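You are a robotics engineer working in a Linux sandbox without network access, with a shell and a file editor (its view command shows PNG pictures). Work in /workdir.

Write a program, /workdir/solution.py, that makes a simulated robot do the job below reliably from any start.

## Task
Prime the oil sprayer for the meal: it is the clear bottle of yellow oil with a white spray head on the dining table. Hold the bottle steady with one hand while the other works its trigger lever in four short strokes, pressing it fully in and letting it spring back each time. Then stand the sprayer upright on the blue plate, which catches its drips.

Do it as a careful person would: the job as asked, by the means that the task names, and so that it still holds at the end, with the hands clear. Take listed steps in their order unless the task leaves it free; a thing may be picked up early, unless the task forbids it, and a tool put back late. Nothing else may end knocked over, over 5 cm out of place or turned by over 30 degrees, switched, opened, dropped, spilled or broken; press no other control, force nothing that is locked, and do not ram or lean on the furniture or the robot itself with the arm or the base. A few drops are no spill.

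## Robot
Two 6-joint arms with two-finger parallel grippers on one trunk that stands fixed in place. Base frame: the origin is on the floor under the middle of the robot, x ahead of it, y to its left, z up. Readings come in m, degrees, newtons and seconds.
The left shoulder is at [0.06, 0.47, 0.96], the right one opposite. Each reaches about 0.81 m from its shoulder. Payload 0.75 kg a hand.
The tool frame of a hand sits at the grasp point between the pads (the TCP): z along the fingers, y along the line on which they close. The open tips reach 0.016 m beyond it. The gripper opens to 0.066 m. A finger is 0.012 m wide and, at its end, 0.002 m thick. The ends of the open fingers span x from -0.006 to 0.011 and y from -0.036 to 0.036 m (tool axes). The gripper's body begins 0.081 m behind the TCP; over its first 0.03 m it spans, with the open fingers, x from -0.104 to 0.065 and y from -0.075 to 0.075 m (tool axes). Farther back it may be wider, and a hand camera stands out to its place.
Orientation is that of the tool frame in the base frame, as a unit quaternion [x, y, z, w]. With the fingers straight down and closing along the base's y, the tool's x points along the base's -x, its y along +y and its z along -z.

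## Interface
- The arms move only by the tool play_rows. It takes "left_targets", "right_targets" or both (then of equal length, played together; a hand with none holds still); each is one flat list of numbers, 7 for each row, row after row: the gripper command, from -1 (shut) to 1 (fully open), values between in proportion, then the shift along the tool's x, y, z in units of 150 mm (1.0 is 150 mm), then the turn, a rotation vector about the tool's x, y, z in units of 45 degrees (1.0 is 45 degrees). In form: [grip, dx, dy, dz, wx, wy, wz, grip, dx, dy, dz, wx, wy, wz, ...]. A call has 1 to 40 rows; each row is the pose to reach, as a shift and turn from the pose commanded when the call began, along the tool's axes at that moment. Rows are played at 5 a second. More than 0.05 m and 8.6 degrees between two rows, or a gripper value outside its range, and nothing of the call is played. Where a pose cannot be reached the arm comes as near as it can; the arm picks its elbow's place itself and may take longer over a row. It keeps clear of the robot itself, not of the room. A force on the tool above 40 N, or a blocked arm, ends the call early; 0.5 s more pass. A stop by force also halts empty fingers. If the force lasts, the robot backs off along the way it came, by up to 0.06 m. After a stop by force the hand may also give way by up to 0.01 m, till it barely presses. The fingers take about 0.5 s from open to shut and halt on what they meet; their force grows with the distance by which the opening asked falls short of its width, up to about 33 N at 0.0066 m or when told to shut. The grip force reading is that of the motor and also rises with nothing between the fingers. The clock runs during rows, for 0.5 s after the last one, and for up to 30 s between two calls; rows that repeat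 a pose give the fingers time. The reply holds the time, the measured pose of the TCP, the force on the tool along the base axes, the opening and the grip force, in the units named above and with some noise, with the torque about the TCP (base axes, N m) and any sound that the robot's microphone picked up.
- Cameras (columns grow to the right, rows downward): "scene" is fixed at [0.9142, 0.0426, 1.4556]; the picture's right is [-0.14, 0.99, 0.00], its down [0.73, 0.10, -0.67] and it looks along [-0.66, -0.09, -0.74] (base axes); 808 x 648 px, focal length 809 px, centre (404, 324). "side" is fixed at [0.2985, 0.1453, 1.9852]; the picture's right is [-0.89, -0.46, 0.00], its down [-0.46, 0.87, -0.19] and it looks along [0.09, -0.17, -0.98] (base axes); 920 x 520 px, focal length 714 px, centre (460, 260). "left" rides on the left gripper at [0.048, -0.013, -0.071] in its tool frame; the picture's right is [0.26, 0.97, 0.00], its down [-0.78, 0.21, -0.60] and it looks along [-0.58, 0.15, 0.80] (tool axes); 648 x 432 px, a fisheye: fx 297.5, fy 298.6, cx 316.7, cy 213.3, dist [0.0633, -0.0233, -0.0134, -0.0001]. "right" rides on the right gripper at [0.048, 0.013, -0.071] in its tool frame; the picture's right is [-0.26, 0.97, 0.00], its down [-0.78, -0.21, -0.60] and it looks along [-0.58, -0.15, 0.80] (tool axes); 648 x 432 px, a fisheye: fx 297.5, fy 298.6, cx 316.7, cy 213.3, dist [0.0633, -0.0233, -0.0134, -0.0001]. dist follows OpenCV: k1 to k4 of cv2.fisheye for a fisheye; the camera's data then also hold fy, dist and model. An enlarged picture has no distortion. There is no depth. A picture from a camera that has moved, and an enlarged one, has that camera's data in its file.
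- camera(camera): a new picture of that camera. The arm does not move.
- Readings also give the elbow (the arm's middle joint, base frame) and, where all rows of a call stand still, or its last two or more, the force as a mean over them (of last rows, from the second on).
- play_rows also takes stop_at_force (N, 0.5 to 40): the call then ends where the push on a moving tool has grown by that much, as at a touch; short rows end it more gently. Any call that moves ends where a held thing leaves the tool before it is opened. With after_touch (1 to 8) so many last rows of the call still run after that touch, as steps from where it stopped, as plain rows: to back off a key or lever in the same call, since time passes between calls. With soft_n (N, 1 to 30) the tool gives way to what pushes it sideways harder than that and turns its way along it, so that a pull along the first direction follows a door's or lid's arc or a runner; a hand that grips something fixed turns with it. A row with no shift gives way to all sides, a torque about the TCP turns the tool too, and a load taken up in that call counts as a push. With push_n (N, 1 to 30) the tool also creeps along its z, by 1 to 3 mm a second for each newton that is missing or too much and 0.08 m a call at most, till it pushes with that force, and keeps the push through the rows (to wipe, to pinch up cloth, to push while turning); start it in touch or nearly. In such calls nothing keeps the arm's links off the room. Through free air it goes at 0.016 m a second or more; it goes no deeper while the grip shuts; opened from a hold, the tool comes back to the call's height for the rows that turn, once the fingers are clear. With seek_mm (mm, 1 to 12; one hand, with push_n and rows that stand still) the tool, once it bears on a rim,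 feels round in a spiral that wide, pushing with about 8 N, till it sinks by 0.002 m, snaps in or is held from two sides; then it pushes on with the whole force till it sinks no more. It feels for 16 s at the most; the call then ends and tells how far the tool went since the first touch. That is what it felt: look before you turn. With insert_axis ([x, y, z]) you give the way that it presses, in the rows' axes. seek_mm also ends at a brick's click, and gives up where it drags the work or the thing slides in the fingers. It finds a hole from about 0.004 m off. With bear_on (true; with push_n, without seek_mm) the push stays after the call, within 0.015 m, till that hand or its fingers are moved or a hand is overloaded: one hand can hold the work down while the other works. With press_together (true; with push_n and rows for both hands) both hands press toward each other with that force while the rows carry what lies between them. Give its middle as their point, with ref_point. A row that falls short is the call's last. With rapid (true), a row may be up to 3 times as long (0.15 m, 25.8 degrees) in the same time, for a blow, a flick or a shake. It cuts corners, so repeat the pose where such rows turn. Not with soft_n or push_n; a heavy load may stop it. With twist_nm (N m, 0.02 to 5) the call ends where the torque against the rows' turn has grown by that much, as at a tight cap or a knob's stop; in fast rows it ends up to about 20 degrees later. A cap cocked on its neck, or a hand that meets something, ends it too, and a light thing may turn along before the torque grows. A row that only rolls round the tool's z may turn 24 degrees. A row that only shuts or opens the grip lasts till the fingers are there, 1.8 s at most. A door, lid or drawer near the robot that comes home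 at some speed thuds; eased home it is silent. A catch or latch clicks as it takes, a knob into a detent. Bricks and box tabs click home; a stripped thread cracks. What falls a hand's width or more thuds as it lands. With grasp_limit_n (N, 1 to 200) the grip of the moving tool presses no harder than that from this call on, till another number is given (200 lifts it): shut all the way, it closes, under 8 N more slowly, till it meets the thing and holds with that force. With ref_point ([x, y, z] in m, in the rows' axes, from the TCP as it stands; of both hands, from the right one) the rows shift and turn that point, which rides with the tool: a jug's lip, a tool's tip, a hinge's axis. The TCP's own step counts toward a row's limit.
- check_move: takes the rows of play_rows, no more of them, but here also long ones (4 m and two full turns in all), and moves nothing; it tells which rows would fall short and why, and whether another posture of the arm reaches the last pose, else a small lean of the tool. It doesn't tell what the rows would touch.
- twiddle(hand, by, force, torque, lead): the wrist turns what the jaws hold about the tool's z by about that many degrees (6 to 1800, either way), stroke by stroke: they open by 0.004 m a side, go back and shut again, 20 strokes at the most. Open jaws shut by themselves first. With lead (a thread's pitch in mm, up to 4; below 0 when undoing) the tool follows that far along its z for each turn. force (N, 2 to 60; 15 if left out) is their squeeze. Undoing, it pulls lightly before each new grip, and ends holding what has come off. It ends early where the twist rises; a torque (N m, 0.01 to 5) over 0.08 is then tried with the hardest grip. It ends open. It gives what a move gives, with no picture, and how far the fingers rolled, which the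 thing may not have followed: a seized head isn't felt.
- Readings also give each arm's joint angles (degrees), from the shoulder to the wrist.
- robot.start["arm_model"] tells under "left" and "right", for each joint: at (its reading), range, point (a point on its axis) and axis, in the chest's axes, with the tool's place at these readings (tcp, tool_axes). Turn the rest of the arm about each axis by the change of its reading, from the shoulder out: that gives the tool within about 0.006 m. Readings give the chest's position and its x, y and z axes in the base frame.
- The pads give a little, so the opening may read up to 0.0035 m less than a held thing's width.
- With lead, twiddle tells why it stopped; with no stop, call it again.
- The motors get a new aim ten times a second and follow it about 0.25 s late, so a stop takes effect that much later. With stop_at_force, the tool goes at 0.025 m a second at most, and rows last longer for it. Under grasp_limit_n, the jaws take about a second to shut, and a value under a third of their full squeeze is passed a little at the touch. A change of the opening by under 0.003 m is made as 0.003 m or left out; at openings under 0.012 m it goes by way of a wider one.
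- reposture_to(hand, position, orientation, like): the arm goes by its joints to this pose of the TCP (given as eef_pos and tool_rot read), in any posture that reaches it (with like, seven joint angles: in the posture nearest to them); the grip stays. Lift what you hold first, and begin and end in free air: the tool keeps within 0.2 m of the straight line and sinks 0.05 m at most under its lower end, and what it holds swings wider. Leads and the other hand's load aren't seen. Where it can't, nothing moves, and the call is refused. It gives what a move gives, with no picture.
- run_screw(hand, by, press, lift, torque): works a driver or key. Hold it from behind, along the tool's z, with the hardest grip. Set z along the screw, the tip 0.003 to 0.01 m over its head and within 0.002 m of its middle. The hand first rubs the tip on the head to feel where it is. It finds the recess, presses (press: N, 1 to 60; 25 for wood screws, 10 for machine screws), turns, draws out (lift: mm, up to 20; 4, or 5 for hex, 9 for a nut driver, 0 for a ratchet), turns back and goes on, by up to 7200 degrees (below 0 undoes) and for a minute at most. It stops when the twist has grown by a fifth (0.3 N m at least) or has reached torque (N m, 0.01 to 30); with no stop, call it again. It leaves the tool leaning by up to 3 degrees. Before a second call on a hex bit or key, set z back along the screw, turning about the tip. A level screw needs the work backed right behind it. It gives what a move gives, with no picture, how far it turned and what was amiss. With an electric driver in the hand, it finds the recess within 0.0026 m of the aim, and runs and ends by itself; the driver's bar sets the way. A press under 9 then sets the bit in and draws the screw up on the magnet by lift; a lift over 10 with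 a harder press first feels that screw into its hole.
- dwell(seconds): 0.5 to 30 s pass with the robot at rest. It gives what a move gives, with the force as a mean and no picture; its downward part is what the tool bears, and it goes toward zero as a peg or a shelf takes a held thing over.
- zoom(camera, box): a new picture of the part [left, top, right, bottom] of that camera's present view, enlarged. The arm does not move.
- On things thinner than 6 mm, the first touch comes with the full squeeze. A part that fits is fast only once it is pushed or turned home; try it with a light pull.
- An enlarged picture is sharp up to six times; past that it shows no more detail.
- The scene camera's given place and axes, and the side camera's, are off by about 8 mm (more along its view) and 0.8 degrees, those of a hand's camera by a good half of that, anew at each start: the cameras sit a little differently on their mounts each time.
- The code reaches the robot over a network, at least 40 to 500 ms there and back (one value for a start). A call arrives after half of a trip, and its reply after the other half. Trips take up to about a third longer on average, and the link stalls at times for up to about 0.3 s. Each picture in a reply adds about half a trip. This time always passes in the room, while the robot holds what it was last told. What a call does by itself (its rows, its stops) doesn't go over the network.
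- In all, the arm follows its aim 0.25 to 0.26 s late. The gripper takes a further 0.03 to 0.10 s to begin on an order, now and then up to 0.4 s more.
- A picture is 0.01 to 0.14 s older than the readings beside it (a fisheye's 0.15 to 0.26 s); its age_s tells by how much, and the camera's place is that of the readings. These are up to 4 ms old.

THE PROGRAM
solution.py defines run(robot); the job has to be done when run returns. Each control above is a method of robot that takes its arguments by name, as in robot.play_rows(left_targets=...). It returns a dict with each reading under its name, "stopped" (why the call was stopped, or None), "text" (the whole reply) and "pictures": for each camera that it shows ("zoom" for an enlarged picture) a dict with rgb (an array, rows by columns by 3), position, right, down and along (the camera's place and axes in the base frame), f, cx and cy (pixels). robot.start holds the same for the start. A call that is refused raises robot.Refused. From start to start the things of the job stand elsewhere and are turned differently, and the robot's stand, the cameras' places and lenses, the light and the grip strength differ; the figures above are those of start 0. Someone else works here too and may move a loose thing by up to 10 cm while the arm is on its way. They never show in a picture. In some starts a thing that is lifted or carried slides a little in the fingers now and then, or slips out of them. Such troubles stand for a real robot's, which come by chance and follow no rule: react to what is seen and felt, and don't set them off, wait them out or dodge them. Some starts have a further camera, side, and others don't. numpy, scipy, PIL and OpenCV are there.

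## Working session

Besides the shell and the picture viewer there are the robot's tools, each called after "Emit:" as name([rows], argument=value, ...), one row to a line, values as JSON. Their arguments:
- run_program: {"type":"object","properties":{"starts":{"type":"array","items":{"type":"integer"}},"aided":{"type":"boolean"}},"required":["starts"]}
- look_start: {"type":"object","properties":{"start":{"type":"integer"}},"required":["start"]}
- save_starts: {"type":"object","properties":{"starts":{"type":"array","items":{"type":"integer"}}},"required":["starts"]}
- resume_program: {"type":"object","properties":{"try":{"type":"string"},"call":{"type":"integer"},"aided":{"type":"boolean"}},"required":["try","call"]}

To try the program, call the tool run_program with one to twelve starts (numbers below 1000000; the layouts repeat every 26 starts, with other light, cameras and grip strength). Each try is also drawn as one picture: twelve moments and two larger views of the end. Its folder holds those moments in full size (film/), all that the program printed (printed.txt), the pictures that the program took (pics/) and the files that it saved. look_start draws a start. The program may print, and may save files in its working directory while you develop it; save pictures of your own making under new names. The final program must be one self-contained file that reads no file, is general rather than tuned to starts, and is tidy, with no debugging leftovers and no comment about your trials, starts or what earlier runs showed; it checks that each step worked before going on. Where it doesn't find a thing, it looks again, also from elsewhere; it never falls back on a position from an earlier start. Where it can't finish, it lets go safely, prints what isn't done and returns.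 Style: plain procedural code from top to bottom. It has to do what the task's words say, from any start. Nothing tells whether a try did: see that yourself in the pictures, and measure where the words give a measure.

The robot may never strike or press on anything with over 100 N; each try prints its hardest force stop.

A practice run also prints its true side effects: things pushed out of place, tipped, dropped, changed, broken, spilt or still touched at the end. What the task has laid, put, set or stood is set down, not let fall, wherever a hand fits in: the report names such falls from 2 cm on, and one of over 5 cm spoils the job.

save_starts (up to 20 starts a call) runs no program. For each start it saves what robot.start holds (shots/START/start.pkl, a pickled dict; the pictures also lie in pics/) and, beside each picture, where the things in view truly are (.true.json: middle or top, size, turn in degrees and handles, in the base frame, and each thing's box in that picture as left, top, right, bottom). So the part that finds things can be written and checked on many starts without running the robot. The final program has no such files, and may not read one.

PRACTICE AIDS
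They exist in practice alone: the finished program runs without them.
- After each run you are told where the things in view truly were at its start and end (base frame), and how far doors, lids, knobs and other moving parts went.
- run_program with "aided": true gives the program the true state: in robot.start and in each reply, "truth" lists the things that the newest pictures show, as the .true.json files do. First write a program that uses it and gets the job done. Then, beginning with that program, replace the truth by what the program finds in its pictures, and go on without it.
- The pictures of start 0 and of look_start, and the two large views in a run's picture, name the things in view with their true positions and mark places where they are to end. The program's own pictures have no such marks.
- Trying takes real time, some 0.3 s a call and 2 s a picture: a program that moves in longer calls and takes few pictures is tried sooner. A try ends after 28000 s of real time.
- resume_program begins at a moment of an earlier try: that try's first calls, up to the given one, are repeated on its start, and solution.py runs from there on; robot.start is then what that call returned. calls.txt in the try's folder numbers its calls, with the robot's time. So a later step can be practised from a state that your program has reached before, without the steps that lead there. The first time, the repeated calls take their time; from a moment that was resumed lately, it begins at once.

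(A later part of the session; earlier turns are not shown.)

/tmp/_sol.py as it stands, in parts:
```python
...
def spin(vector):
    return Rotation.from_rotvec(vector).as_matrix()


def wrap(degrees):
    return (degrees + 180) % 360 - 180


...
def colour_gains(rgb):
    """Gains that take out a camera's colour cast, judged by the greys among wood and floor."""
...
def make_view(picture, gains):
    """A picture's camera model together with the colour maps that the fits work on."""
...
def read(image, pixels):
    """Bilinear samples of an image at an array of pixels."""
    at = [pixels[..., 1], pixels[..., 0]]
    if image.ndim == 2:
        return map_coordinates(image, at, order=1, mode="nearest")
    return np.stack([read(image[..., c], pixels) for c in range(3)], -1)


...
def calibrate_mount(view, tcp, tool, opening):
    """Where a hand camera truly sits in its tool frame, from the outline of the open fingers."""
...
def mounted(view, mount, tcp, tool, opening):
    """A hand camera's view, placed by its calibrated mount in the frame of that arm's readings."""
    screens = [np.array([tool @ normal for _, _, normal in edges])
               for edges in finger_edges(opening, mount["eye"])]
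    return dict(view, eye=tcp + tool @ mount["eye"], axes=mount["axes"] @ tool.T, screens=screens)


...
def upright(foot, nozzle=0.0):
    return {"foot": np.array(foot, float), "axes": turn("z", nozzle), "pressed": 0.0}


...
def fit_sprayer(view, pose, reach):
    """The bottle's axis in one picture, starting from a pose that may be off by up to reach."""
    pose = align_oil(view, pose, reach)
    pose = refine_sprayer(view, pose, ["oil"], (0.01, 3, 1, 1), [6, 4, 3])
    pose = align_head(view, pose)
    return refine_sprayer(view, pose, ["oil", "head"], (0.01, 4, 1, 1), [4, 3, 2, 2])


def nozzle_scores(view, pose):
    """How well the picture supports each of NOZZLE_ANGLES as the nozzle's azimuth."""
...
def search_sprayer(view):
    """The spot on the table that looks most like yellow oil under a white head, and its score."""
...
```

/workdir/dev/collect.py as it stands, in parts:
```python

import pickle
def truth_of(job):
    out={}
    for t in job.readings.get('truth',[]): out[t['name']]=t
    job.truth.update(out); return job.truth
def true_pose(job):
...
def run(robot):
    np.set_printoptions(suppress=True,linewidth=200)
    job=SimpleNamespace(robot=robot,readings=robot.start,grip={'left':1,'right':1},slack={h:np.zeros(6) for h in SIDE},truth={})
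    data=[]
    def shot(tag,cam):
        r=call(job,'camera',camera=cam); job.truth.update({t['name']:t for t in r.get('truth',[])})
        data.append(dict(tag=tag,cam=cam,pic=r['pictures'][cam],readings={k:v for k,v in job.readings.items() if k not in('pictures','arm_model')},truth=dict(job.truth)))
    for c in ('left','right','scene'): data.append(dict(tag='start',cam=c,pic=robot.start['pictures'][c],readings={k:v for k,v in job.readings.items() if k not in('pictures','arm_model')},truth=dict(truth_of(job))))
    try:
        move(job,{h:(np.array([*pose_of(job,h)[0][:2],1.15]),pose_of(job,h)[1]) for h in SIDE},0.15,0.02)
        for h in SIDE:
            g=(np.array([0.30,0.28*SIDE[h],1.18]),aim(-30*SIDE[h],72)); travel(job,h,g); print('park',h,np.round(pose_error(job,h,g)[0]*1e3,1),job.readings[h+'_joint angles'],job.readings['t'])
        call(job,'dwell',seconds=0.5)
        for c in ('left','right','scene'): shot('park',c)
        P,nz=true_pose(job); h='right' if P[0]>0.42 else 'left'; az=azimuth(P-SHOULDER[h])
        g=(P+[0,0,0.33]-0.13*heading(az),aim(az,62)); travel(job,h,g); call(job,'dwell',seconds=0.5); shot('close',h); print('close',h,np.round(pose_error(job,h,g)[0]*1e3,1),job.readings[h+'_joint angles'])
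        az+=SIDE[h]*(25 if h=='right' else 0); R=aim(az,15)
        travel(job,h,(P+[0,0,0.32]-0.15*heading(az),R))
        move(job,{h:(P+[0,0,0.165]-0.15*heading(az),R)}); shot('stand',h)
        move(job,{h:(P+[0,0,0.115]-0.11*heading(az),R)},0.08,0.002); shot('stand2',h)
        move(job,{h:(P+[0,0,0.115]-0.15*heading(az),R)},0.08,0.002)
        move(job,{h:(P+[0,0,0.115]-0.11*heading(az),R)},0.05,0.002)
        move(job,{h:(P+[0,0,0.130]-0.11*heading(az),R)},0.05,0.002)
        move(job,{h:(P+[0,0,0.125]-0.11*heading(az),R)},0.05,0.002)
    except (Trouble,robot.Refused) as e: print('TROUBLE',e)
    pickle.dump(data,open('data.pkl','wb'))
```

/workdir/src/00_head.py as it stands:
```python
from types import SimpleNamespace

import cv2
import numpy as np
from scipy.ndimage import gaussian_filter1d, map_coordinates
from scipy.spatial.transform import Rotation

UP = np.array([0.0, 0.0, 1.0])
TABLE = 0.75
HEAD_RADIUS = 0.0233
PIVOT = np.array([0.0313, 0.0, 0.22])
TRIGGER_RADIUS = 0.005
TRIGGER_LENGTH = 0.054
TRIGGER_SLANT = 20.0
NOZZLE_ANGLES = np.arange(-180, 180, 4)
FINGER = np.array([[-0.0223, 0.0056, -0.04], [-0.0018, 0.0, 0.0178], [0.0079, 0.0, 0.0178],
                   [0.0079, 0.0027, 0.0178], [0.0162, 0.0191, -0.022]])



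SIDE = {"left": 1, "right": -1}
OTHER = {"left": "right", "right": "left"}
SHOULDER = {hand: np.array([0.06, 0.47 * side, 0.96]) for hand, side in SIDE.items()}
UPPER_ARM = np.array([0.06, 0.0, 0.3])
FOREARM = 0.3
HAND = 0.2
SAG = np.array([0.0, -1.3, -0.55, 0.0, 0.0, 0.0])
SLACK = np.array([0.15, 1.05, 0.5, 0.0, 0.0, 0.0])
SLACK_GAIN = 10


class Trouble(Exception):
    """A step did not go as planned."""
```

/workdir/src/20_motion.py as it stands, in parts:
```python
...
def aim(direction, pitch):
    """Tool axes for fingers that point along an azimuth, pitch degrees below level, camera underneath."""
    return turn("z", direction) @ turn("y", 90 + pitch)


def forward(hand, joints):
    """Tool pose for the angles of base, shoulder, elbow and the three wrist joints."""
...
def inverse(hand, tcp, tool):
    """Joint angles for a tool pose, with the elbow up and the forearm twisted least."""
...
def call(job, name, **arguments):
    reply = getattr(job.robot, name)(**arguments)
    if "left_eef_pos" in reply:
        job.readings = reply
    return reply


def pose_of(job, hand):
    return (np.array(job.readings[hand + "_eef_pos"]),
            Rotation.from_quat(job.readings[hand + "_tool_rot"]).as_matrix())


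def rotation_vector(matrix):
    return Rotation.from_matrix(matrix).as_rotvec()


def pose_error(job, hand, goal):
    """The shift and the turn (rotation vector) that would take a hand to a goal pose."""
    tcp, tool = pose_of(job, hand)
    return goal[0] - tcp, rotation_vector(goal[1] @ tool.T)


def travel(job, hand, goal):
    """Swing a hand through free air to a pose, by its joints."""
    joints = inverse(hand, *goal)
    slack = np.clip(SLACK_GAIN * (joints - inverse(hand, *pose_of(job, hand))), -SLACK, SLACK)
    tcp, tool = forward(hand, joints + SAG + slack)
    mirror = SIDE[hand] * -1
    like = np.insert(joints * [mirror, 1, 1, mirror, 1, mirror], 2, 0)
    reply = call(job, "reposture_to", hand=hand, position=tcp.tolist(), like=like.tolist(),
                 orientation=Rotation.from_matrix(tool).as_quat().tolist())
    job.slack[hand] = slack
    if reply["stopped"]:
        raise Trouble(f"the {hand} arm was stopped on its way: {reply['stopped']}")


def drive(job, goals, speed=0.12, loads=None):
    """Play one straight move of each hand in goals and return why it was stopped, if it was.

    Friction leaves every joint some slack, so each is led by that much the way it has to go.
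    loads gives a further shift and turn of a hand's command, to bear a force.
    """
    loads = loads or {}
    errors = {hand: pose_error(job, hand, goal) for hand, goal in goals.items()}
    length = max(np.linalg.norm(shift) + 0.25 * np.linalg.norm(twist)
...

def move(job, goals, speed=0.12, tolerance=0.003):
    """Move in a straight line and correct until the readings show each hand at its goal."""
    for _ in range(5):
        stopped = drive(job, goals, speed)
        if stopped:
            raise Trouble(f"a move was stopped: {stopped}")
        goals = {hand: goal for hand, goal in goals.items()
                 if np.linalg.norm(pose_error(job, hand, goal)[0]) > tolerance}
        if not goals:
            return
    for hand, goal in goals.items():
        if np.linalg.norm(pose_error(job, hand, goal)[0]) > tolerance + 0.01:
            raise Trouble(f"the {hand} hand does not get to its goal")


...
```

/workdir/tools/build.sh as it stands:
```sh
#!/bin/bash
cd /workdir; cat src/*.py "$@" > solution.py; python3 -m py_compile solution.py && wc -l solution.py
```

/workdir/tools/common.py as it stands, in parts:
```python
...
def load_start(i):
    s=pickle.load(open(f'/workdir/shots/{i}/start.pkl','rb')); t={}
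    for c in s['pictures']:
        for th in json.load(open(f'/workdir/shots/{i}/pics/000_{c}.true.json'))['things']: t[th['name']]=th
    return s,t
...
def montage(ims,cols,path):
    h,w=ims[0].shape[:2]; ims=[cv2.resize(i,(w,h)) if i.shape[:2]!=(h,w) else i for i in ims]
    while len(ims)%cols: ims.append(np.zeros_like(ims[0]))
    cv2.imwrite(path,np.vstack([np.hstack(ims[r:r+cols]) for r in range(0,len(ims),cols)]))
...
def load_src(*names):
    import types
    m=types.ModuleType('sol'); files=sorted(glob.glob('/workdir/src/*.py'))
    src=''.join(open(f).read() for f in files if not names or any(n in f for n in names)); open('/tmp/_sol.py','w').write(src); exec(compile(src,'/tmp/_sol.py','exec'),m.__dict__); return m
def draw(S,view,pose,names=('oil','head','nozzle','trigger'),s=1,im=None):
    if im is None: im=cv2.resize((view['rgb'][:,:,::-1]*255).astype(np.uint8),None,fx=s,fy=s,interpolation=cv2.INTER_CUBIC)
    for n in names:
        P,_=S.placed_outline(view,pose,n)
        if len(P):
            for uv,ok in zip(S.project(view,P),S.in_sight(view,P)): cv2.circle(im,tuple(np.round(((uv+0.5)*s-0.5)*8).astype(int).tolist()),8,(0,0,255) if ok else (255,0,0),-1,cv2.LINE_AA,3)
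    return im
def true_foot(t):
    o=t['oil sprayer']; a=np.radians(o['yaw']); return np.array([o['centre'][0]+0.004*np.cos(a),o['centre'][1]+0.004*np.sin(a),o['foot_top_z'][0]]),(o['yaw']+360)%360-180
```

```bash
cd /workdir && python3 - <<'E'
s=open('src/20_motion.py').read()
a=s.index('def drive('); b=s.index('def move(')
s=s[:a]+'''def command_path(job, hand, goal, load, count):
    """Shifts and turns, in the tool's axes, that carry a hand straight to a goal in count steps.

    Friction leaves every joint some slack, so each is led by that much the way it has to go.
    load is a further shift and turn of the command, to bear a force. Also returns the joints' aim.
    """
    (tcp, tool), (shift, twist) = pose_of(job, hand), pose_error(job, hand, goal)
    joints, slack = inverse(hand, tcp, tool), job.slack[hand]
    origin, axes = forward(hand, joints + SAG + slack)
    path = []
    for phase in np.linspace(0, 1, count + 1)[1:]:
        part = phase - 0.1 * np.sin(2 * np.pi * phase)
        before, joints = joints, inverse(hand, tcp + part * shift, spin(part * twist) @ tool)
        slack = np.clip(slack + SLACK_GAIN * (joints - before), -SLACK, SLACK)
        place, attitude = forward(hand, joints + SAG + slack)
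        path.append([*((place + part * load[0] - origin) @ axes),
                     *rotation_vector(axes.T @ spin(part * load[1]) @ attitude)])
    return np.array(path + path[-1:]) / ROW_UNITS, joints + slack


def drive(job, goals, speed=0.1, loads=None):
    """Play one straight move of each hand in goals and return why it was stopped, if it was."""
    loads = {hand: (loads or {}).get(hand, np.zeros((2, 3))) for hand in goals}
    length = max(np.linalg.norm(shift) + 0.2 * np.linalg.norm(twist)
                 for shift, twist in (pose_error(job, hand, goals[hand]) + loads[hand] for hand in goals))
    for count in range(int(np.clip(np.ceil(5 * length / speed), 2, 39)), 40):
        paths = {hand: command_path(job, hand, goals[hand], loads[hand], count) for hand in goals}
        steps = np.concatenate([np.diff(path, axis=0, prepend=0) for path, _ in paths.values()])
        if (np.linalg.norm(steps.reshape(-1, 2, 3), axis=2) < [0.32, 0.18]).all():
            break
    reply = call(job, "play_rows", **{hand + "_targets": np.insert(path, 0, job.grip[hand], 1).ravel().tolist()
                                      for hand, (path, _) in paths.items()})
    for hand, (_, joints) in paths.items():
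        job.slack[hand] = np.clip(joints - inverse(hand, *pose_of(job, hand)), -SLACK, SLACK)
    return reply["stopped"]


'''+s[b:]
s=s.replace("def move(job, goals, speed=0.12,","def move(job, goals, speed=0.1,")
s=s.replace('''    return goal[0] - tcp, rotation_vector(goal[1] @ tool.T)''','''    return np.array([goal[0] - tcp, rotation_vector(goal[1] @ tool.T)])''')
s=s.replace("mirror = SIDE[hand] * -1","mirror = -SIDE[hand]")
open('src/20_motion.py','w').write(s)
s=open('src/00_head.py').read()
s=s.replace("SLACK_GAIN = 10\n","SLACK_GAIN = 10\nROW_UNITS = np.repeat([0.15, np.radians(45)], 3)\n")
open('src/00_head.py','w').write(s)
s=open('dev/collect.py').read()
s=s.replace("import pickle\n","import pickle\nLOG=open('log.txt','w')\ndef print(*a): LOG.write(' '.join(map(str,a))+'\\n'); LOG.flush()\n")
s=s.replace("        move(job,{h:(np.array([*pose_of(job,h)[0][:2],1.15]),pose_of(job,h)[1]) for h in SIDE},0.15,0.02)\n","")
s=s[:s.index("        move(job,{h:(P+[0,0,0.115]-0.15")]+s[s.index("    except (Trouble"):]
open('dev/collect.py','w').write(s)
E
tools/build.sh dev/collect.py; ls runs/008_start0; python3 - <<'E'
import sys; sys.path.insert(0,'/workdir/tools')
from common import *
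S=load_src()
for i in range(26):
    s,t=load_start(i); f,_=true_foot(t); out=[]
    for h in S.SIDE:
        p=np.array(s[h+'_eef_pos']); R=S.Rotation.from_quat(s[h+'_tool_rot']).as_matrix(); q0=S.inverse(h,p,R); q1=S.inverse(h,np.array([.3,.28*S.SIDE[h],1.18]),S.aim(-30*S.SIDE[h],72))
        P=np.array([S.forward(h,q0+(q1-q0)*k)[0] for k in np.linspace(0,1,20)])
        d=np.hypot(np.linalg.norm((P-f)[:,:2],axis=1),np.maximum(P[:,2]-.99,0)); out+=[round(P[:,2].min()-p[2],3),round(d.min(),2)]
    print(i,out,end='; ')
E
```

```text
586 solution.py
calls.txt
data.pkl
film
film.png
pics
printed.txt
solution.py
0 [np.float64(0.0), np.float64(0.31), np.float64(0.0), np.float64(0.21)]; 1 [np.float64(0.0), np.float64(0.3), np.float64(0.0), np.float64(0.13)]; 2 [np.float64(0.0), np.float64(0.41), np.float64(0.0), np.float64(0.24)]; 3 [np.float64(-0.0), np.float64(0.45), np.float64(0.0), np.float64(0.3)]; 4 [np.float64(-0.0), np.float64(0.3), np.float64(0.0), np.float64(0.33)]; 5 [np.float64(-0.0), np.float64(0.46), np.float64(0.0), np.float64(0.25)]; 6 [np.float64(-0.0), np.float64(0.34), np.float64(0.0), np.float64(0.23)]; 7 [np.float64(-0.0), np.float64(0.31), np.float64(0.0), np.float64(0.33)]; 8 [np.float64(-0.0), np.float64(0.39), np.float64(0.0), np.float64(0.31)]; 9 [np.float64(0.0), np.float64(0.23), np.float64(-0.0), np.float64(0.33)]; 10 [np.float64(0.0), np.float64(0.3), np.float64(0.0), np.float64(0.21)]; 11 [np.float64(-0.0), np.float64(0.35), np.float64(0.0), np.float64(0.2)]; 12 [np.float64(0.0), np.float64(0.39), np.float64(0.0), np.float64(0.26)]; 13 [np.float64(0.0), np.float64(0.33), np.float64(-0.0), np.float64(0.18)]; 14 [np.float64(0.0), np.float64(0.36), np.float64(0.0), np.float64(0.25)]; 15 [np.float64(-0.0), np.float64(0.37), np.float64(0.0), np.float64(0.2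)]; 16 [np.float64(-0.0), np.float64(0.18), np.float64(0.0), np.float64(0.17)]; 17 [np.float64(0.0), np.float64(0.32), np.float64(0.0), np.float64(0.3)]; 18 [np.float64(0.0), np.float64(0.34), np.float64(0.0), np.float64(0.29)]; 19 [np.float64(0.0), np.float64(0.22), np.float64(0.0), np.float64(0.15)]; 20 [np.float64(-0.0), np.float64(0.23), np.float64(0.0), np.float64(0.16)]; 21 [np.float64(0.0), np.float64(0.39), np.float64(-0.0), np.float64(0.37)]; 22 [np.float64(0.0), np.float64(0.33), np.float64(0.0), np.float64(0.36)]; 23 [np.float64(0.0), np.float64(0.27), np.float64(0.0), np.float64(0.09)]; 24 [np.float64(0.0), np.float64(0.34), np.float64(0.0), np.float64(0.31)]; 25 [np.float64(-0.0), np.float64(0.27), np.float64(0.0), np.float64(0.35)]; 
```

Emit:
run_program(starts=[10,12,13,14,15,16,17,18,19,20,21,22], aided=true)

```text
start 10: the program ran to its end; ended at 19 s after 17 calls; force stops 0; side effects: none; picture: runs/009_start10/film.png
truly, at the start (base frame, m): oil sprayer middle [0.545, -0.191, 0.87], turned -142.0 degrees; oil sprayer trigger middle [0.575, -0.167, 0.943], turned to -0.0 degrees (shut 0.0, open 20.0); side plate middle [0.483, -0.018, 0.761], turned -91.0 degrees; mug middle [0.624, -0.367, 0.798], turned -110.0 degrees
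truly, at the end (base frame, m): oil sprayer middle [0.545, -0.191, 0.87], turned -142.0 degrees; oil sprayer trigger middle [0.575, -0.167, 0.943], turned to -0.0 degrees (shut 0.0, open 20.0); side plate middle [0.483, -0.018, 0.761], turned -91.0 degrees; mug middle [0.624, -0.367, 0.798], turned -110.0 degrees; tea jug middle [0.829, -0.105, 0.807], turned -70.0 degrees
truly, parts that move: oil sprayer trigger turns from 0 (shut) to 20 (open) degrees: -0 at the start, -0 to -0 on the way, -0 at the end

start 12: the program ran to its end; ended at 22 s after 16 calls; force stops 0; side effects: none; picture: runs/009_start12/film.png
truly, at the start (base frame, m): oil sprayer middle [0.594, -0.167, 0.87], turned -135.0 degrees; oil sprayer trigger middle [0.62, -0.14, 0.943], turned to -0.0 degrees (shut 0.0, open 20.0); side plate middle [0.51, 0.07, 0.761], turned 90.0 degrees; mug middle [0.624, -0.367, 0.798], turned -110.0 degrees
truly, at the end (base frame, m): oil sprayer middle [0.594, -0.167, 0.87], turned -135.0 degrees; oil sprayer trigger middle [0.62, -0.14, 0.943], turned to -0.0 degrees (shut 0.0, open 20.0); side plate middle [0.51, 0.07, 0.761], turned 90.0 degrees; mug middle [0.624, -0.367, 0.798], turned -110.0 degrees; tea jug middle [0.829, -0.105, 0.807], turned -70.0 degrees; dinner plate middle [0.85, -0.37, 0.761], turned 90.0 degrees; napkin middle [0.79, 0.14, 0.75], its own corners [[0.95, -0.02, 0.75], [0.95, 0.3, 0.75], [0.63, 0.3, 0.75], [0.63, -0.02, 0.75]], 100% lying open
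truly, parts that move: oil sprayer trigger turns from 0 (shut) to 20 (open) degrees: -0 at the start, -0 to -0 on the way, -0 at the end

start 13: the program ran to its end; ended at 21 s after 15 calls; force stops 0; side effects: none; picture: runs/009_start13/film.png
truly, at the start (base frame, m): oil sprayer middle [0.514, -0.031, 0.87], turned 62.0 degrees; oil sprayer trigger middle [0.497, -0.064, 0.943], turned to -0.0 degrees (shut 0.0, open 20.0); side plate middle [0.49, 0.236, 0.761], turned -7.0 degrees; mug middle [0.624, -0.167, 0.798], turned -110.0 degrees
truly, at the end (base frame, m): oil sprayer middle [0.514, -0.031, 0.87], turned 62.0 degrees; oil sprayer trigger middle [0.497, -0.064, 0.943], turned to -0.0 degrees (shut 0.0, open 20.0); side plate middle [0.49, 0.236, 0.761], turned -7.0 degrees; mug middle [0.624, -0.167, 0.798], turned -110.0 degrees; tea jug middle [0.829, 0.095, 0.807], turned -70.0 degrees; dinner plate middle [0.85, -0.17, 0.761], turned 90.0 degrees
truly, parts that move: oil sprayer trigger turns from 0 (shut) to 20 (open) degrees: -0 at the start, -0 to -0 on the way, -0 at the end

start 14: the program ran to its end; ended at 18 s after 16 calls; force stops 0; side effects: none; picture: runs/009_start14/film.png
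truly, at the start (base frame, m): oil sprayer middle [0.607, -0.189, 0.87], turned 118.0 degrees; oil sprayer trigger middle [0.625, -0.221, 0.943], turned to -0.0 degrees (shut 0.0, open 20.0); side plate middle [0.478, 0.019, 0.761], turned 88.0 degrees; mug middle [0.624, -0.367, 0.798], turned -110.0 degrees
truly, at the end (base frame, m): oil sprayer middle [0.607, -0.189, 0.87], turned 118.0 degrees; oil sprayer trigger middle [0.625, -0.221, 0.943], turned to -0.0 degrees (shut 0.0, open 20.0); side plate middle [0.478, 0.019, 0.761], turned 88.0 degrees; mug middle [0.624, -0.367, 0.798], turned -110.0 degrees; tea jug middle [0.829, -0.105, 0.807], turned -70.0 degrees; dinner plate middle [0.85, -0.37, 0.761], turned 90.0 degrees
truly, parts that move: oil sprayer trigger turns from 0 (shut) to 20 (open) degrees: -0 at the start, -0 to -0 on the way, -0 at the end

start 15: the program ran to its end; ended at 23 s after 17 calls; force stops 0; side effects: none; picture: runs/009_start15/film.png
truly, at the start (base frame, m): oil sprayer middle [0.543, -0.187, 0.87], turned 145.0 degrees; oil sprayer trigger middle [0.574, -0.209, 0.943], turned to -0.0 degrees (shut 0.0, open 20.0); side plate middle [0.56, 0.07, 0.761], turned 90.0 degrees; mug middle [0.674, -0.367, 0.798], turned -110.0 degrees
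truly, at the end (base frame, m): oil sprayer middle [0.543, -0.187, 0.87], turned 145.0 degrees; oil sprayer trigger middle [0.574, -0.209, 0.943], turned to -0.0 degrees (shut 0.0, open 20.0); side plate middle [0.56, 0.07, 0.761], turned 90.0 degrees; mug middle [0.674, -0.367, 0.798], turned -110.0 degrees
truly, parts that move: oil sprayer trigger turns from 0 (shut) to 20 (open) degrees: -0 at the start, -0 to -0 on the way, -0 at the end

start 16: the program ran to its end; ended at 16 s after 16 calls; force stops 0; side effects: none; picture: runs/009_start16/film.png
truly, at the start (base frame, m): oil sprayer middle [0.341, -0.148, 0.87], turned -23.0 degrees; oil sprayer trigger middle [0.307, -0.134, 0.943], turned to -0.0 degrees (shut 0.0, open 20.0); side plate middle [0.52, -0.055, 0.761], turned 132.0 degrees; mug middle [0.322, -0.418, 0.798], turned -155.0 degrees; tea jug middle [0.653, -0.378, 0.807], turned -115.0 degrees; dinner plate middle [0.481, -0.58, 0.761], turned 45.0 degrees
truly, at the end (base frame, m): oil sprayer middle [0.341, -0.148, 0.87], turned -23.0 degrees; oil sprayer trigger middle [0.307, -0.134, 0.943], turned to -0.0 degrees (shut 0.0, open 20.0); side plate middle [0.52, -0.055, 0.761], turned 132.0 degrees; mug middle [0.322, -0.418, 0.798], turned -155.0 degrees
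truly, parts that move: oil sprayer trigger turns from 0 (shut) to 20 (open) degrees: -0 at the start, -0 to -0 on the way, -0 at the end

start 17: the program ran to its end; ended at 20 s after 17 calls; force stops 0; side effects: none; picture: runs/009_start17/film.png
truly, at the start (base frame, m): oil sprayer middle [0.526, -0.168, 0.87], turned 101.0 degrees; oil sprayer trigger middle [0.533, -0.205, 0.943], turned to -0.0 degrees (shut 0.0, open 20.0); side plate middle [0.525, 0.064, 0.761], turned 0.0 degrees
truly, at the end (base frame, m): oil sprayer middle [0.526, -0.168, 0.87], turned 101.0 degrees; oil sprayer trigger middle [0.533, -0.205, 0.943], turned to -0.0 degrees (shut 0.0, open 20.0); side plate middle [0.525, 0.064, 0.761], turned 0.0 degrees; mug middle [0.674, -0.367, 0.798], turned -110.0 degrees
truly, parts that move: oil sprayer trigger turns from 0 (shut) to 20 (open) degrees: -0 at the start, -0 to -0 on the way, -0 at the end

start 18: the program ran to its end; ended at 18 s after 16 calls; force stops 0; side effects: none; picture: runs/009_start18/film.png
truly, at the start (base frame, m): oil sprayer middle [0.468, -0.111, 0.87], turned -94.0 degrees; oil sprayer trigger middle [0.471, -0.073, 0.943], turned to -0.0 degrees (shut 0.0, open 20.0); side plate middle [0.48, 0.164, 0.761], turned -179.0 degrees
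truly, at the end (base frame, m): oil sprayer middle [0.468, -0.111, 0.87], turned -94.0 degrees; oil sprayer trigger middle [0.471, -0.073, 0.943], turned to -0.0 degrees (shut 0.0, open 20.0); side plate middle [0.48, 0.164, 0.761], turned -179.0 degrees; mug middle [0.624, -0.317, 0.798], turned -110.0 degrees
truly, parts that move: oil sprayer trigger turns from 0 (shut) to 20 (open) degrees: -0 at the start, -0 to -0 on the way, -0 at the end

start 19: the program ran to its end; ended at 17 s after 16 calls; force stops 0; side effects: none; picture: runs/009_start19/film.png
truly, at the start (base frame, m): oil sprayer middle [0.34, -0.162, 0.87], turned -117.0 degrees; oil sprayer trigger middle [0.357, -0.128, 0.943], turned to -0.0 degrees (shut 0.0, open 20.0); side plate middle [0.552, -0.028, 0.761], turned 45.0 degrees; mug middle [0.323, -0.418, 0.798], turned -155.0 degrees; tea jug middle [0.653, -0.378, 0.807], turned -115.0 degrees; dinner plate middle [0.481, -0.58, 0.761], turned 45.0 degrees
truly, at the end (base frame, m): oil sprayer middle [0.34, -0.162, 0.87], turned -117.0 degrees; oil sprayer trigger middle [0.357, -0.128, 0.943], turned to -0.0 degrees (shut 0.0, open 20.0); side plate middle [0.552, -0.028, 0.761], turned 45.0 degrees; mug middle [0.323, -0.418, 0.798], turned -155.0 degrees
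truly, parts that move: oil sprayer trigger turns from 0 (shut) to 20 (open) degrees: -0 at the start, -0 to -0 on the way, -0 at the end

start 20: the program ran to its end; ended at 22 s after 17 calls; force stops 0; side effects: none; picture: runs/009_start20/film.png
truly, at the start (base frame, m): oil sprayer middle [0.366, -0.145, 0.87], turned 93.0 degrees; oil sprayer trigger middle [0.367, -0.182, 0.943], turned to -0.0 degrees (shut 0.0, open 20.0); side plate middle [0.552, -0.028, 0.761], turned 45.0 degrees; mug middle [0.322, -0.418, 0.798], turned -155.0 degrees
truly, at the end (base frame, m): oil sprayer middle [0.366, -0.145, 0.87], turned 93.0 degrees; oil sprayer trigger middle [0.367, -0.182, 0.943], turned to -0.0 degrees (shut 0.0, open 20.0); side plate middle [0.552, -0.028, 0.761], turned 45.0 degrees; mug middle [0.322, -0.418, 0.798], turned -155.0 degrees
truly, parts that move: oil sprayer trigger turns from 0 (shut) to 20 (open) degrees: -0 at the start, -0 to -0 on the way, -0 at the end

start 21: the program ran to its end; ended at 19 s after 15 calls; force stops 0; side effects: none; picture: runs/009_start21/film.png
truly, at the start (base frame, m): oil sprayer middle [0.675, -0.129, 0.87], turned -8.0 degrees; oil sprayer trigger middle [0.638, -0.125, 0.943], turned to -0.0 degrees (shut 0.0, open 20.0); side plate middle [0.508, -0.008, 0.761], turned 6.0 degrees
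truly, at the end (base frame, m): oil sprayer middle [0.675, -0.129, 0.87], turned -8.0 degrees; oil sprayer trigger middle [0.638, -0.125, 0.943], turned to -0.0 degrees (shut 0.0, open 20.0); side plate middle [0.508, -0.008, 0.761], turned 6.0 degrees; tea jug middle [0.829, -0.155, 0.807], turned -70.0 degrees; mug middle [0.624, -0.417, 0.798], turned -110.0 degrees; napkin middle [0.79, 0.09, 0.75], its own corners [[0.95, -0.07, 0.75], [0.95, 0.25, 0.75], [0.63, 0.25, 0.75], [0.63, -0.07, 0.75]], 100% lying open; dinner plate middle [0.85, -0.42, 0.761], turned 90.0 degrees
truly, parts that move: oil sprayer trigger turns from 0 (shut) to 20 (open) degrees: -0 at the start, -0 to -0 on the way, -0 at the end

start 22: the program ran to its end; ended at 19 s after 15 calls; force stops 0; side effects: none; picture: runs/009_start22/film.png
truly, at the start (base frame, m): oil sprayer middle [0.517, -0.038, 0.87], turned -87.0 degrees; oil sprayer trigger middle [0.515, -0.001, 0.943], turned to -0.0 degrees (shut 0.0, open 20.0); side plate middle [0.488, 0.249, 0.761], turned 93.0 degrees
truly, at the end (base frame, m): oil sprayer middle [0.517, -0.038, 0.87], turned -87.0 degrees; oil sprayer trigger middle [0.515, -0.001, 0.943], turned to -0.0 degrees (shut 0.0, open 20.0); side plate middle [0.488, 0.249, 0.761], turned 93.0 degrees; mug middle [0.624, -0.167, 0.798], turned -110.0 degrees
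truly, parts that move: oil sprayer trigger turns from 0 (shut) to 20 (open) degrees: -0 at the start, -0 to -0 on the way, -0 at the end
```

```bash
cd /workdir && grep -l TROUBLE runs/009*/log.txt; cat >> tools/common.py <<'E'
def collected():
    out={}
    for f in sorted(glob.glob('/workdir/runs/00[89]_start*/data.pkl')):
        d=pickle.load(open(f,'rb'))
        if len(d)>5: out[int(f.split('start')[1].split('/')[0])]={(e['tag'],e['cam']):e for e in d}
    return dict(sorted(out.items()))
E
python3 - <<'E'
import sys; sys.path.insert(0,'/workdir/tools')
from common import *
D=collected(); ims=[]
for i in (0,1,13,21):
    d=D[i]
    for k in d:
        if k[0] in('park','close'): ims.append(cv2.resize(d[k]['pic']['rgb'][:,:,::-1],(486,324)))
montage(ims,4,'/tmp/a.png')
E
```

```text
(no output)
```

View /tmp/a.png

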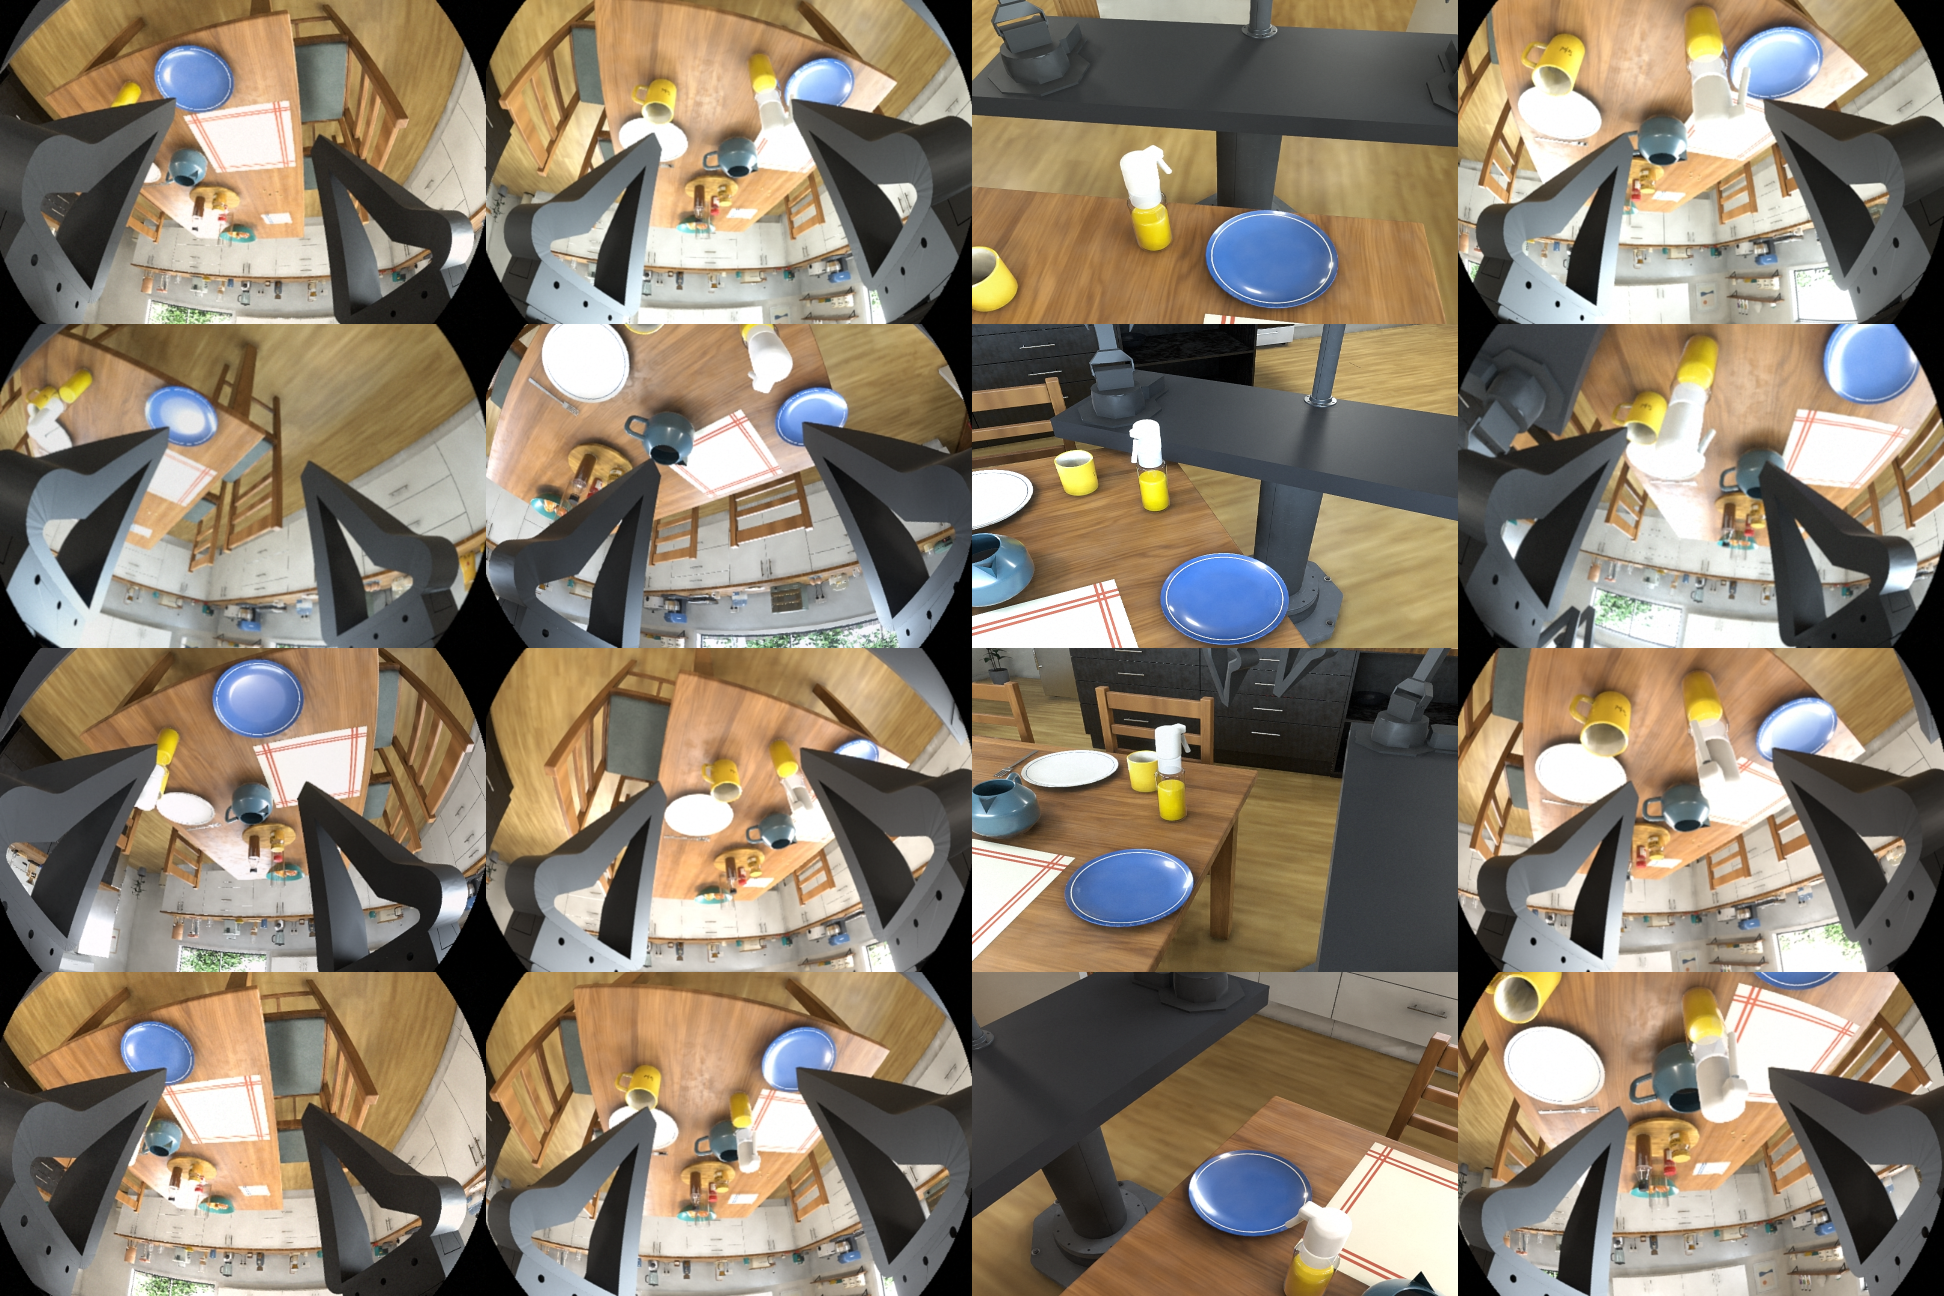

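```bash
cd /workdir && cat >> tools/common.py <<'E'
def views_of(S,d):
    """calibrated views for one collected start"""
    gains={c:S.colour_gains(d['start',c]['pic']['rgb']) for c in('left','right','scene')}; mounts={}; V={}
    def pose(e,h): r=e['readings']; return np.array(r[h+'_eef_pos']),S.Rotation.from_quat(r[h+'_tool_rot']).as_matrix(),r[h+'_opening']
    for h in('left','right'): mounts[h]=S.calibrate_mount(S.make_view(d['start',h]['pic'],gains[h]),*pose(d['start',h],h))
    for (tag,c),e in d.items():
        v=S.make_view(e['pic'],gains[c]); V[tag,c]=v if c=='scene' else S.mounted(v,mounts[c],*pose(e,c))
    return V
E
cat > /tmp/t2.py <<'E'
import sys,time; sys.path.insert(0,'/workdir/tools')
from common import *
S=load_src(); D=collected()
for i,d in D.items():
    V=views_of(S,d); f,nz=true_foot(d['start','scene']['truth']); line=f'{i:2d}'; tot=0
    for k in V:
        if k[0] not in('park','close','stand'): continue
        v=V[k]; p,sc=S.search_sprayer(v); q=S.fit_sprayer(v,S.upright(p),0.02); ns=S.nozzle_scores(v,q)
        e=np.linalg.norm(q['foot']-f)*100; Q=q['quality']
        line+=f" |{k[0][0]}{k[1][0]} {sc:.2f} e{e:3.0f} q{Q.get('oil',0):.1f},{Q.get('head',0):.1f} n{S.wrap(S.NOZZLE_ANGLES[ns.argmax()]-nz):4.0f}({ns.max():2.0f})"
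    print(line,flush=True)
E
time python3 /tmp/t2.py
```

```text
 0 |pl 0.30 e  1 q0.9,0.0 n  35( 0) |pr 0.78 e  3 q0.8,0.4 n   3( 5) |ps 0.99 e  2 q0.9,0.6 n   3(25) |cr 0.78 e  2 q0.8,0.5 n  -5(14) |sr 0.71 e  3 q0.9,0.6 n  -1(21)
 1 |pl 0.88 e  3 q0.8,0.5 n  -3( 5) |pr 0.30 e  5 q0.7,0.8 n   5(13) |ps 1.00 e  3 q0.9,0.6 n   1(16) |cl 0.77 e  1 q0.8,0.5 n  -3(18) |sl 0.63 e  6 q0.5,0.5 n -99( 0)
 2 |pl 0.00 e 32 q0.1,0.3 n  49(-0) |pr 0.75 e  2 q0.9,0.8 n   1(27) |ps 0.98 e  3 q0.9,0.8 n   1(13) |cr 0.82 e  1 q0.8,0.8 n   1(23) |sr 0.76 e 10 q0.6,0.2 n  13( 0)
 3 |pl 0.01 e 36 q0.1,0.8 n 107( 7) |pr 0.77 e  1 q0.9,0.8 n   3(20) |ps 0.93 e  3 q0.7,0.9 n  -5(11) |cr 0.80 e  1 q0.8,0.9 n  -1(19) |sr 0.72 e 11 q0.6,0.1 n-145( 0)
 4 |pl 0.00 e 51 q0.0,0.0 n  62( 0) |pr 0.82 e  3 q0.9,0.6 n  -6(13) |ps 0.80 e  3 q0.8,0.5 n  -2(15) |cr 0.85 e  2 q0.7,0.6 n   2(18) |sr 0.78 e  2 q0.9,0.6 n  -2(22)
 5 |pl 0.00 e 46 q0.1,0.0 n   0( 1) |pr 0.78 e  2 q0.9,0.8 n   0(18) |ps 0.95 e  3 q0.8,0.6 n   0(24) |cr 0.80 e  1 q0.8,0.9 n   0(18) |sr 0.68 e  1 q0.8,0.7 n -12( 3)
 6 |pl 0.30 e  6 q0.9,0.0 n   9( 0) |pr 0.84 e  3 q0.9,0.4 n  -3(17) |ps 0.97 e  3 q0.9,0.7 n   1(29) |cr 0.86 e 24 q0.4,0.3 n  69(-1) |sr 0.75 e  1 q0.8,0.6 n   1(18)
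 7 |pl 0.00 e 33 q0.3,0.3 n-138( 0) |pr 0.81 e  3 q0.8,0.6 n  -2(26) |ps 1.00 e  2 q0.8,0.9 n   2(17) |cr 0.82 e  2 q0.7,0.6 n   2(24) |sr 0.57 e 16 q0.7,0.2 n-166( 1)
 8 |pl 0.00 e 55 q0.0,0.0 n  47( 0) |pr 0.87 e  4 q0.9,0.8 n   7(21) |ps 1.00 e  1 q0.9,0.6 n  -1(27) |cr 0.81 e 14 q0.3,0.3 n 171( 6) |sr 0.75 e 15 q0.7,0.3 n -37( 0)
 9 |pl 0.30 e  2 q0.9,0.0 n -68( 0) |pr 0.70 e 22 q0.4,0.2 n 120( 5) |ps 1.00 e  2 q0.7,0.8 n   0(20) |cr 0.78 e  2 q0.7,0.5 n   0(20) |sr 0.82 e  3 q0.8,0.6 n  -8(19)
10 |pl 0.01 e 43 q0.1,0.7 n 158(10) |pr 0.74 e 14 q0.5,0.2 n -94( 0) |ps 0.97 e  1 q0.8,0.8 n  -2(22) |cr 0.81 e 15 q0.5,0.2 n -90( 1) |sr 0.53 e 12 q0.6,0.0 n 158( 0)
11 |pl 0.30 e  2 q0.9,0.0 n 169( 0) |pr 0.75 e  3 q0.8,0.8 n 165( 4) |ps 0.96 e  3 q0.9,0.6 n   1(27) |cr 0.84 e  2 q0.8,0.6 n  -3( 1) |sr 0.53 e 12 q0.5,0.0 n 173( 0)
12 |pl 0.00 e 51 q0.0,0.0 n 135( 0) |pr 0.88 e  4 q0.9,0.8 n-177( 9) |ps 0.95 e  2 q0.9,0.8 n   3(29) |cr 0.83 e  3 q0.7,0.6 n -49(-0) |sr 0.71 e  2 q0.8,0.6 n  -5( 3)
13 |pl 0.95 e  2 q0.9,0.8 n 138( 1) |pr 0.82 e  5 q0.8,0.6 n  -2(15) |ps 0.97 e  5 q0.8,0.8 n   2( 6) |cr 0.80 e  3 q0.7,0.6 n  -2(21) |sr 0.83 e  2 q0.7,0.7 n   6(16)
14 |pl 0.00 e 33 q0.0,0.4 n  -2( 0) |pr 0.79 e  2 q0.9,0.8 n   6(24) |ps 0.89 e  1 q0.8,0.8 n   2(19) |cr 0.84 e 16 q0.3,0.3 n   2( 5) |sr 0.68 e  1 q0.7,0.6 n  -2(18)
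15 |pl 0.15 e  8 q0.9,0.0 n-145( 0) |pr 0.75 e  2 q0.8,0.8 n  -1(17) |ps 0.97 e  3 q0.9,0.7 n  -1(34) |cr 0.80 e  1 q0.7,0.6 n   3(21) |sr 0.80 e  2 q0.8,0.6 n  -1( 6)
16 |pl 0.92 e  6 q0.9,0.5 n  -1(13) |pr 0.77 e  2 q0.8,0.7 n   3(21) |ps 1.00 e  2 q0.9,0.8 n  -1(28) |cl 0.77 e  5 q0.8,0.7 n   3(22) |sl 0.40 e  7 q0.7,0.2 n-149( 3)
17 |pl 0.25 e  3 q0.9,0.0 n-101( 0) |pr 0.65 e  4 q0.8,0.6 n   3(26) |ps 0.80 e  2 q0.9,0.5 n  -1(22) |cr 0.78 e 19 q0.5,0.1 n  11( 3) |sr 0.61 e  3 q0.8,0.7 n  -5(23)
18 |pl 0.30 e  1 q0.9,0.0 n  94( 0) |pr 0.78 e  3 q0.8,0.4 n   2( 6) |ps 0.97 e  2 q0.7,0.8 n  -2(31) |cr 0.79 e  2 q0.7,0.5 n   2( 5) |sr 0.80 e  1 q0.8,0.7 n  -2(15)
19 |pl 0.95 e  6 q0.9,0.6 n   5(18) |pr 0.83 e  1 q0.8,0.7 n   1( 4) |ps 0.92 e  2 q0.9,0.7 n   1(29) |cl 0.79 e  3 q0.9,0.6 n   1(23) |sl 0.55 e 14 q0.7,0.2 n-119( 0)
20 |pl 0.96 e  3 q0.9,0.8 n 175( 9) |pr 0.90 e  2 q0.8,0.8 n   3(23) |ps 1.00 e  2 q0.9,0.8 n  -1(27) |cl 0.84 e  1 q0.8,0.8 n  -1( 2) |sl 0.56 e 13 q0.7,0.4 n-177( 0)
21 |pl 0.01 e 47 q0.1,0.0 n  16( 0) |pr 0.91 e  5 q0.8,0.5 n   0( 8) |ps 0.71 e  1 q0.7,0.7 n   0(10) |cr 0.76 e  2 q0.6,0.8 n   4(15) |sr 0.72 e  3 q0.7,0.6 n   0(21)
22 |pl 0.30 e  3 q0.9,0.0 n 147( 0) |pr 0.78 e  2 q0.9,0.9 n 151(10) |ps 0.96 e  3 q0.9,0.7 n   3(29) |cr 0.84 e  1 q0.8,0.9 n  -5(13) |sr 0.82 e 10 q0.6,0.6 n 123( 1)
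real	1m28.635s
user	1m28.025s
sys	0m1.124s
```

```bash
cd /workdir && cat > /tmp/t3.py <<'E'
import sys,time; sys.path.insert(0,'/workdir/tools')
from common import *
S=load_src(); D=collected(); ims=[]
for i,k in((6,'close'),(10,'close'),(14,'close'),(3,'stand'),(8,'stand'),(11,'stand')):
    d=D[i]; V=views_of(S,d); f,nz=true_foot(d['start','scene']['truth']); v=V[k,'right']
    p,sc=S.search_sprayer(v); im=draw(S,v,S.upright(p),('oil','head')); print(i,(p-f).round(3))
    q=S.fit_sprayer(v,S.upright(f),0.04); print((q['foot']-f).round(3),q['quality'],np.degrees(q['axes'][:2,2]).round(1))
    ims.append(im)
montage(ims,3,'/tmp/a.png')
E
python3 /tmp/t3.py
```

```text
6 [ 0.027 -0.229  0.   ]
[ 0.007  0.014 -0.008] {'oil': 0.6601897478103638, 'head': 0.4158500134944916} [ 1.3 -2. ]
10 [ 0.03  -0.145  0.   ]
[-0.01   0.008 -0.01 ] {'oil': 0.6664132475852966, 'head': 0.6103724241256714} [ 2.7 -2.4]
14 [-0.033 -0.153  0.   ]
[-0.003 -0.005 -0.003] {'oil': 0.7455121874809265, 'head': 0.7846243977546692} [ 0.2 -0.7]
3 [-0.099 -0.068  0.   ]
[ 0.004  0.001 -0.008] {'oil': 0.7661616206169128, 'head': 0.6556410789489746} [0.6 0.3]
8 [-0.053 -0.146  0.   ]
[ 0.009 -0.028 -0.006] {'oil': 0.7828080654144287, 'head': 0.5111039280891418} [-1.6  0.8]
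11 [-0.08  -0.071  0.   ]
[ 0.005  0.    -0.015] {'oil': 0.7951234579086304, 'head': 0.6419961452484131} [1.  0.6]
```

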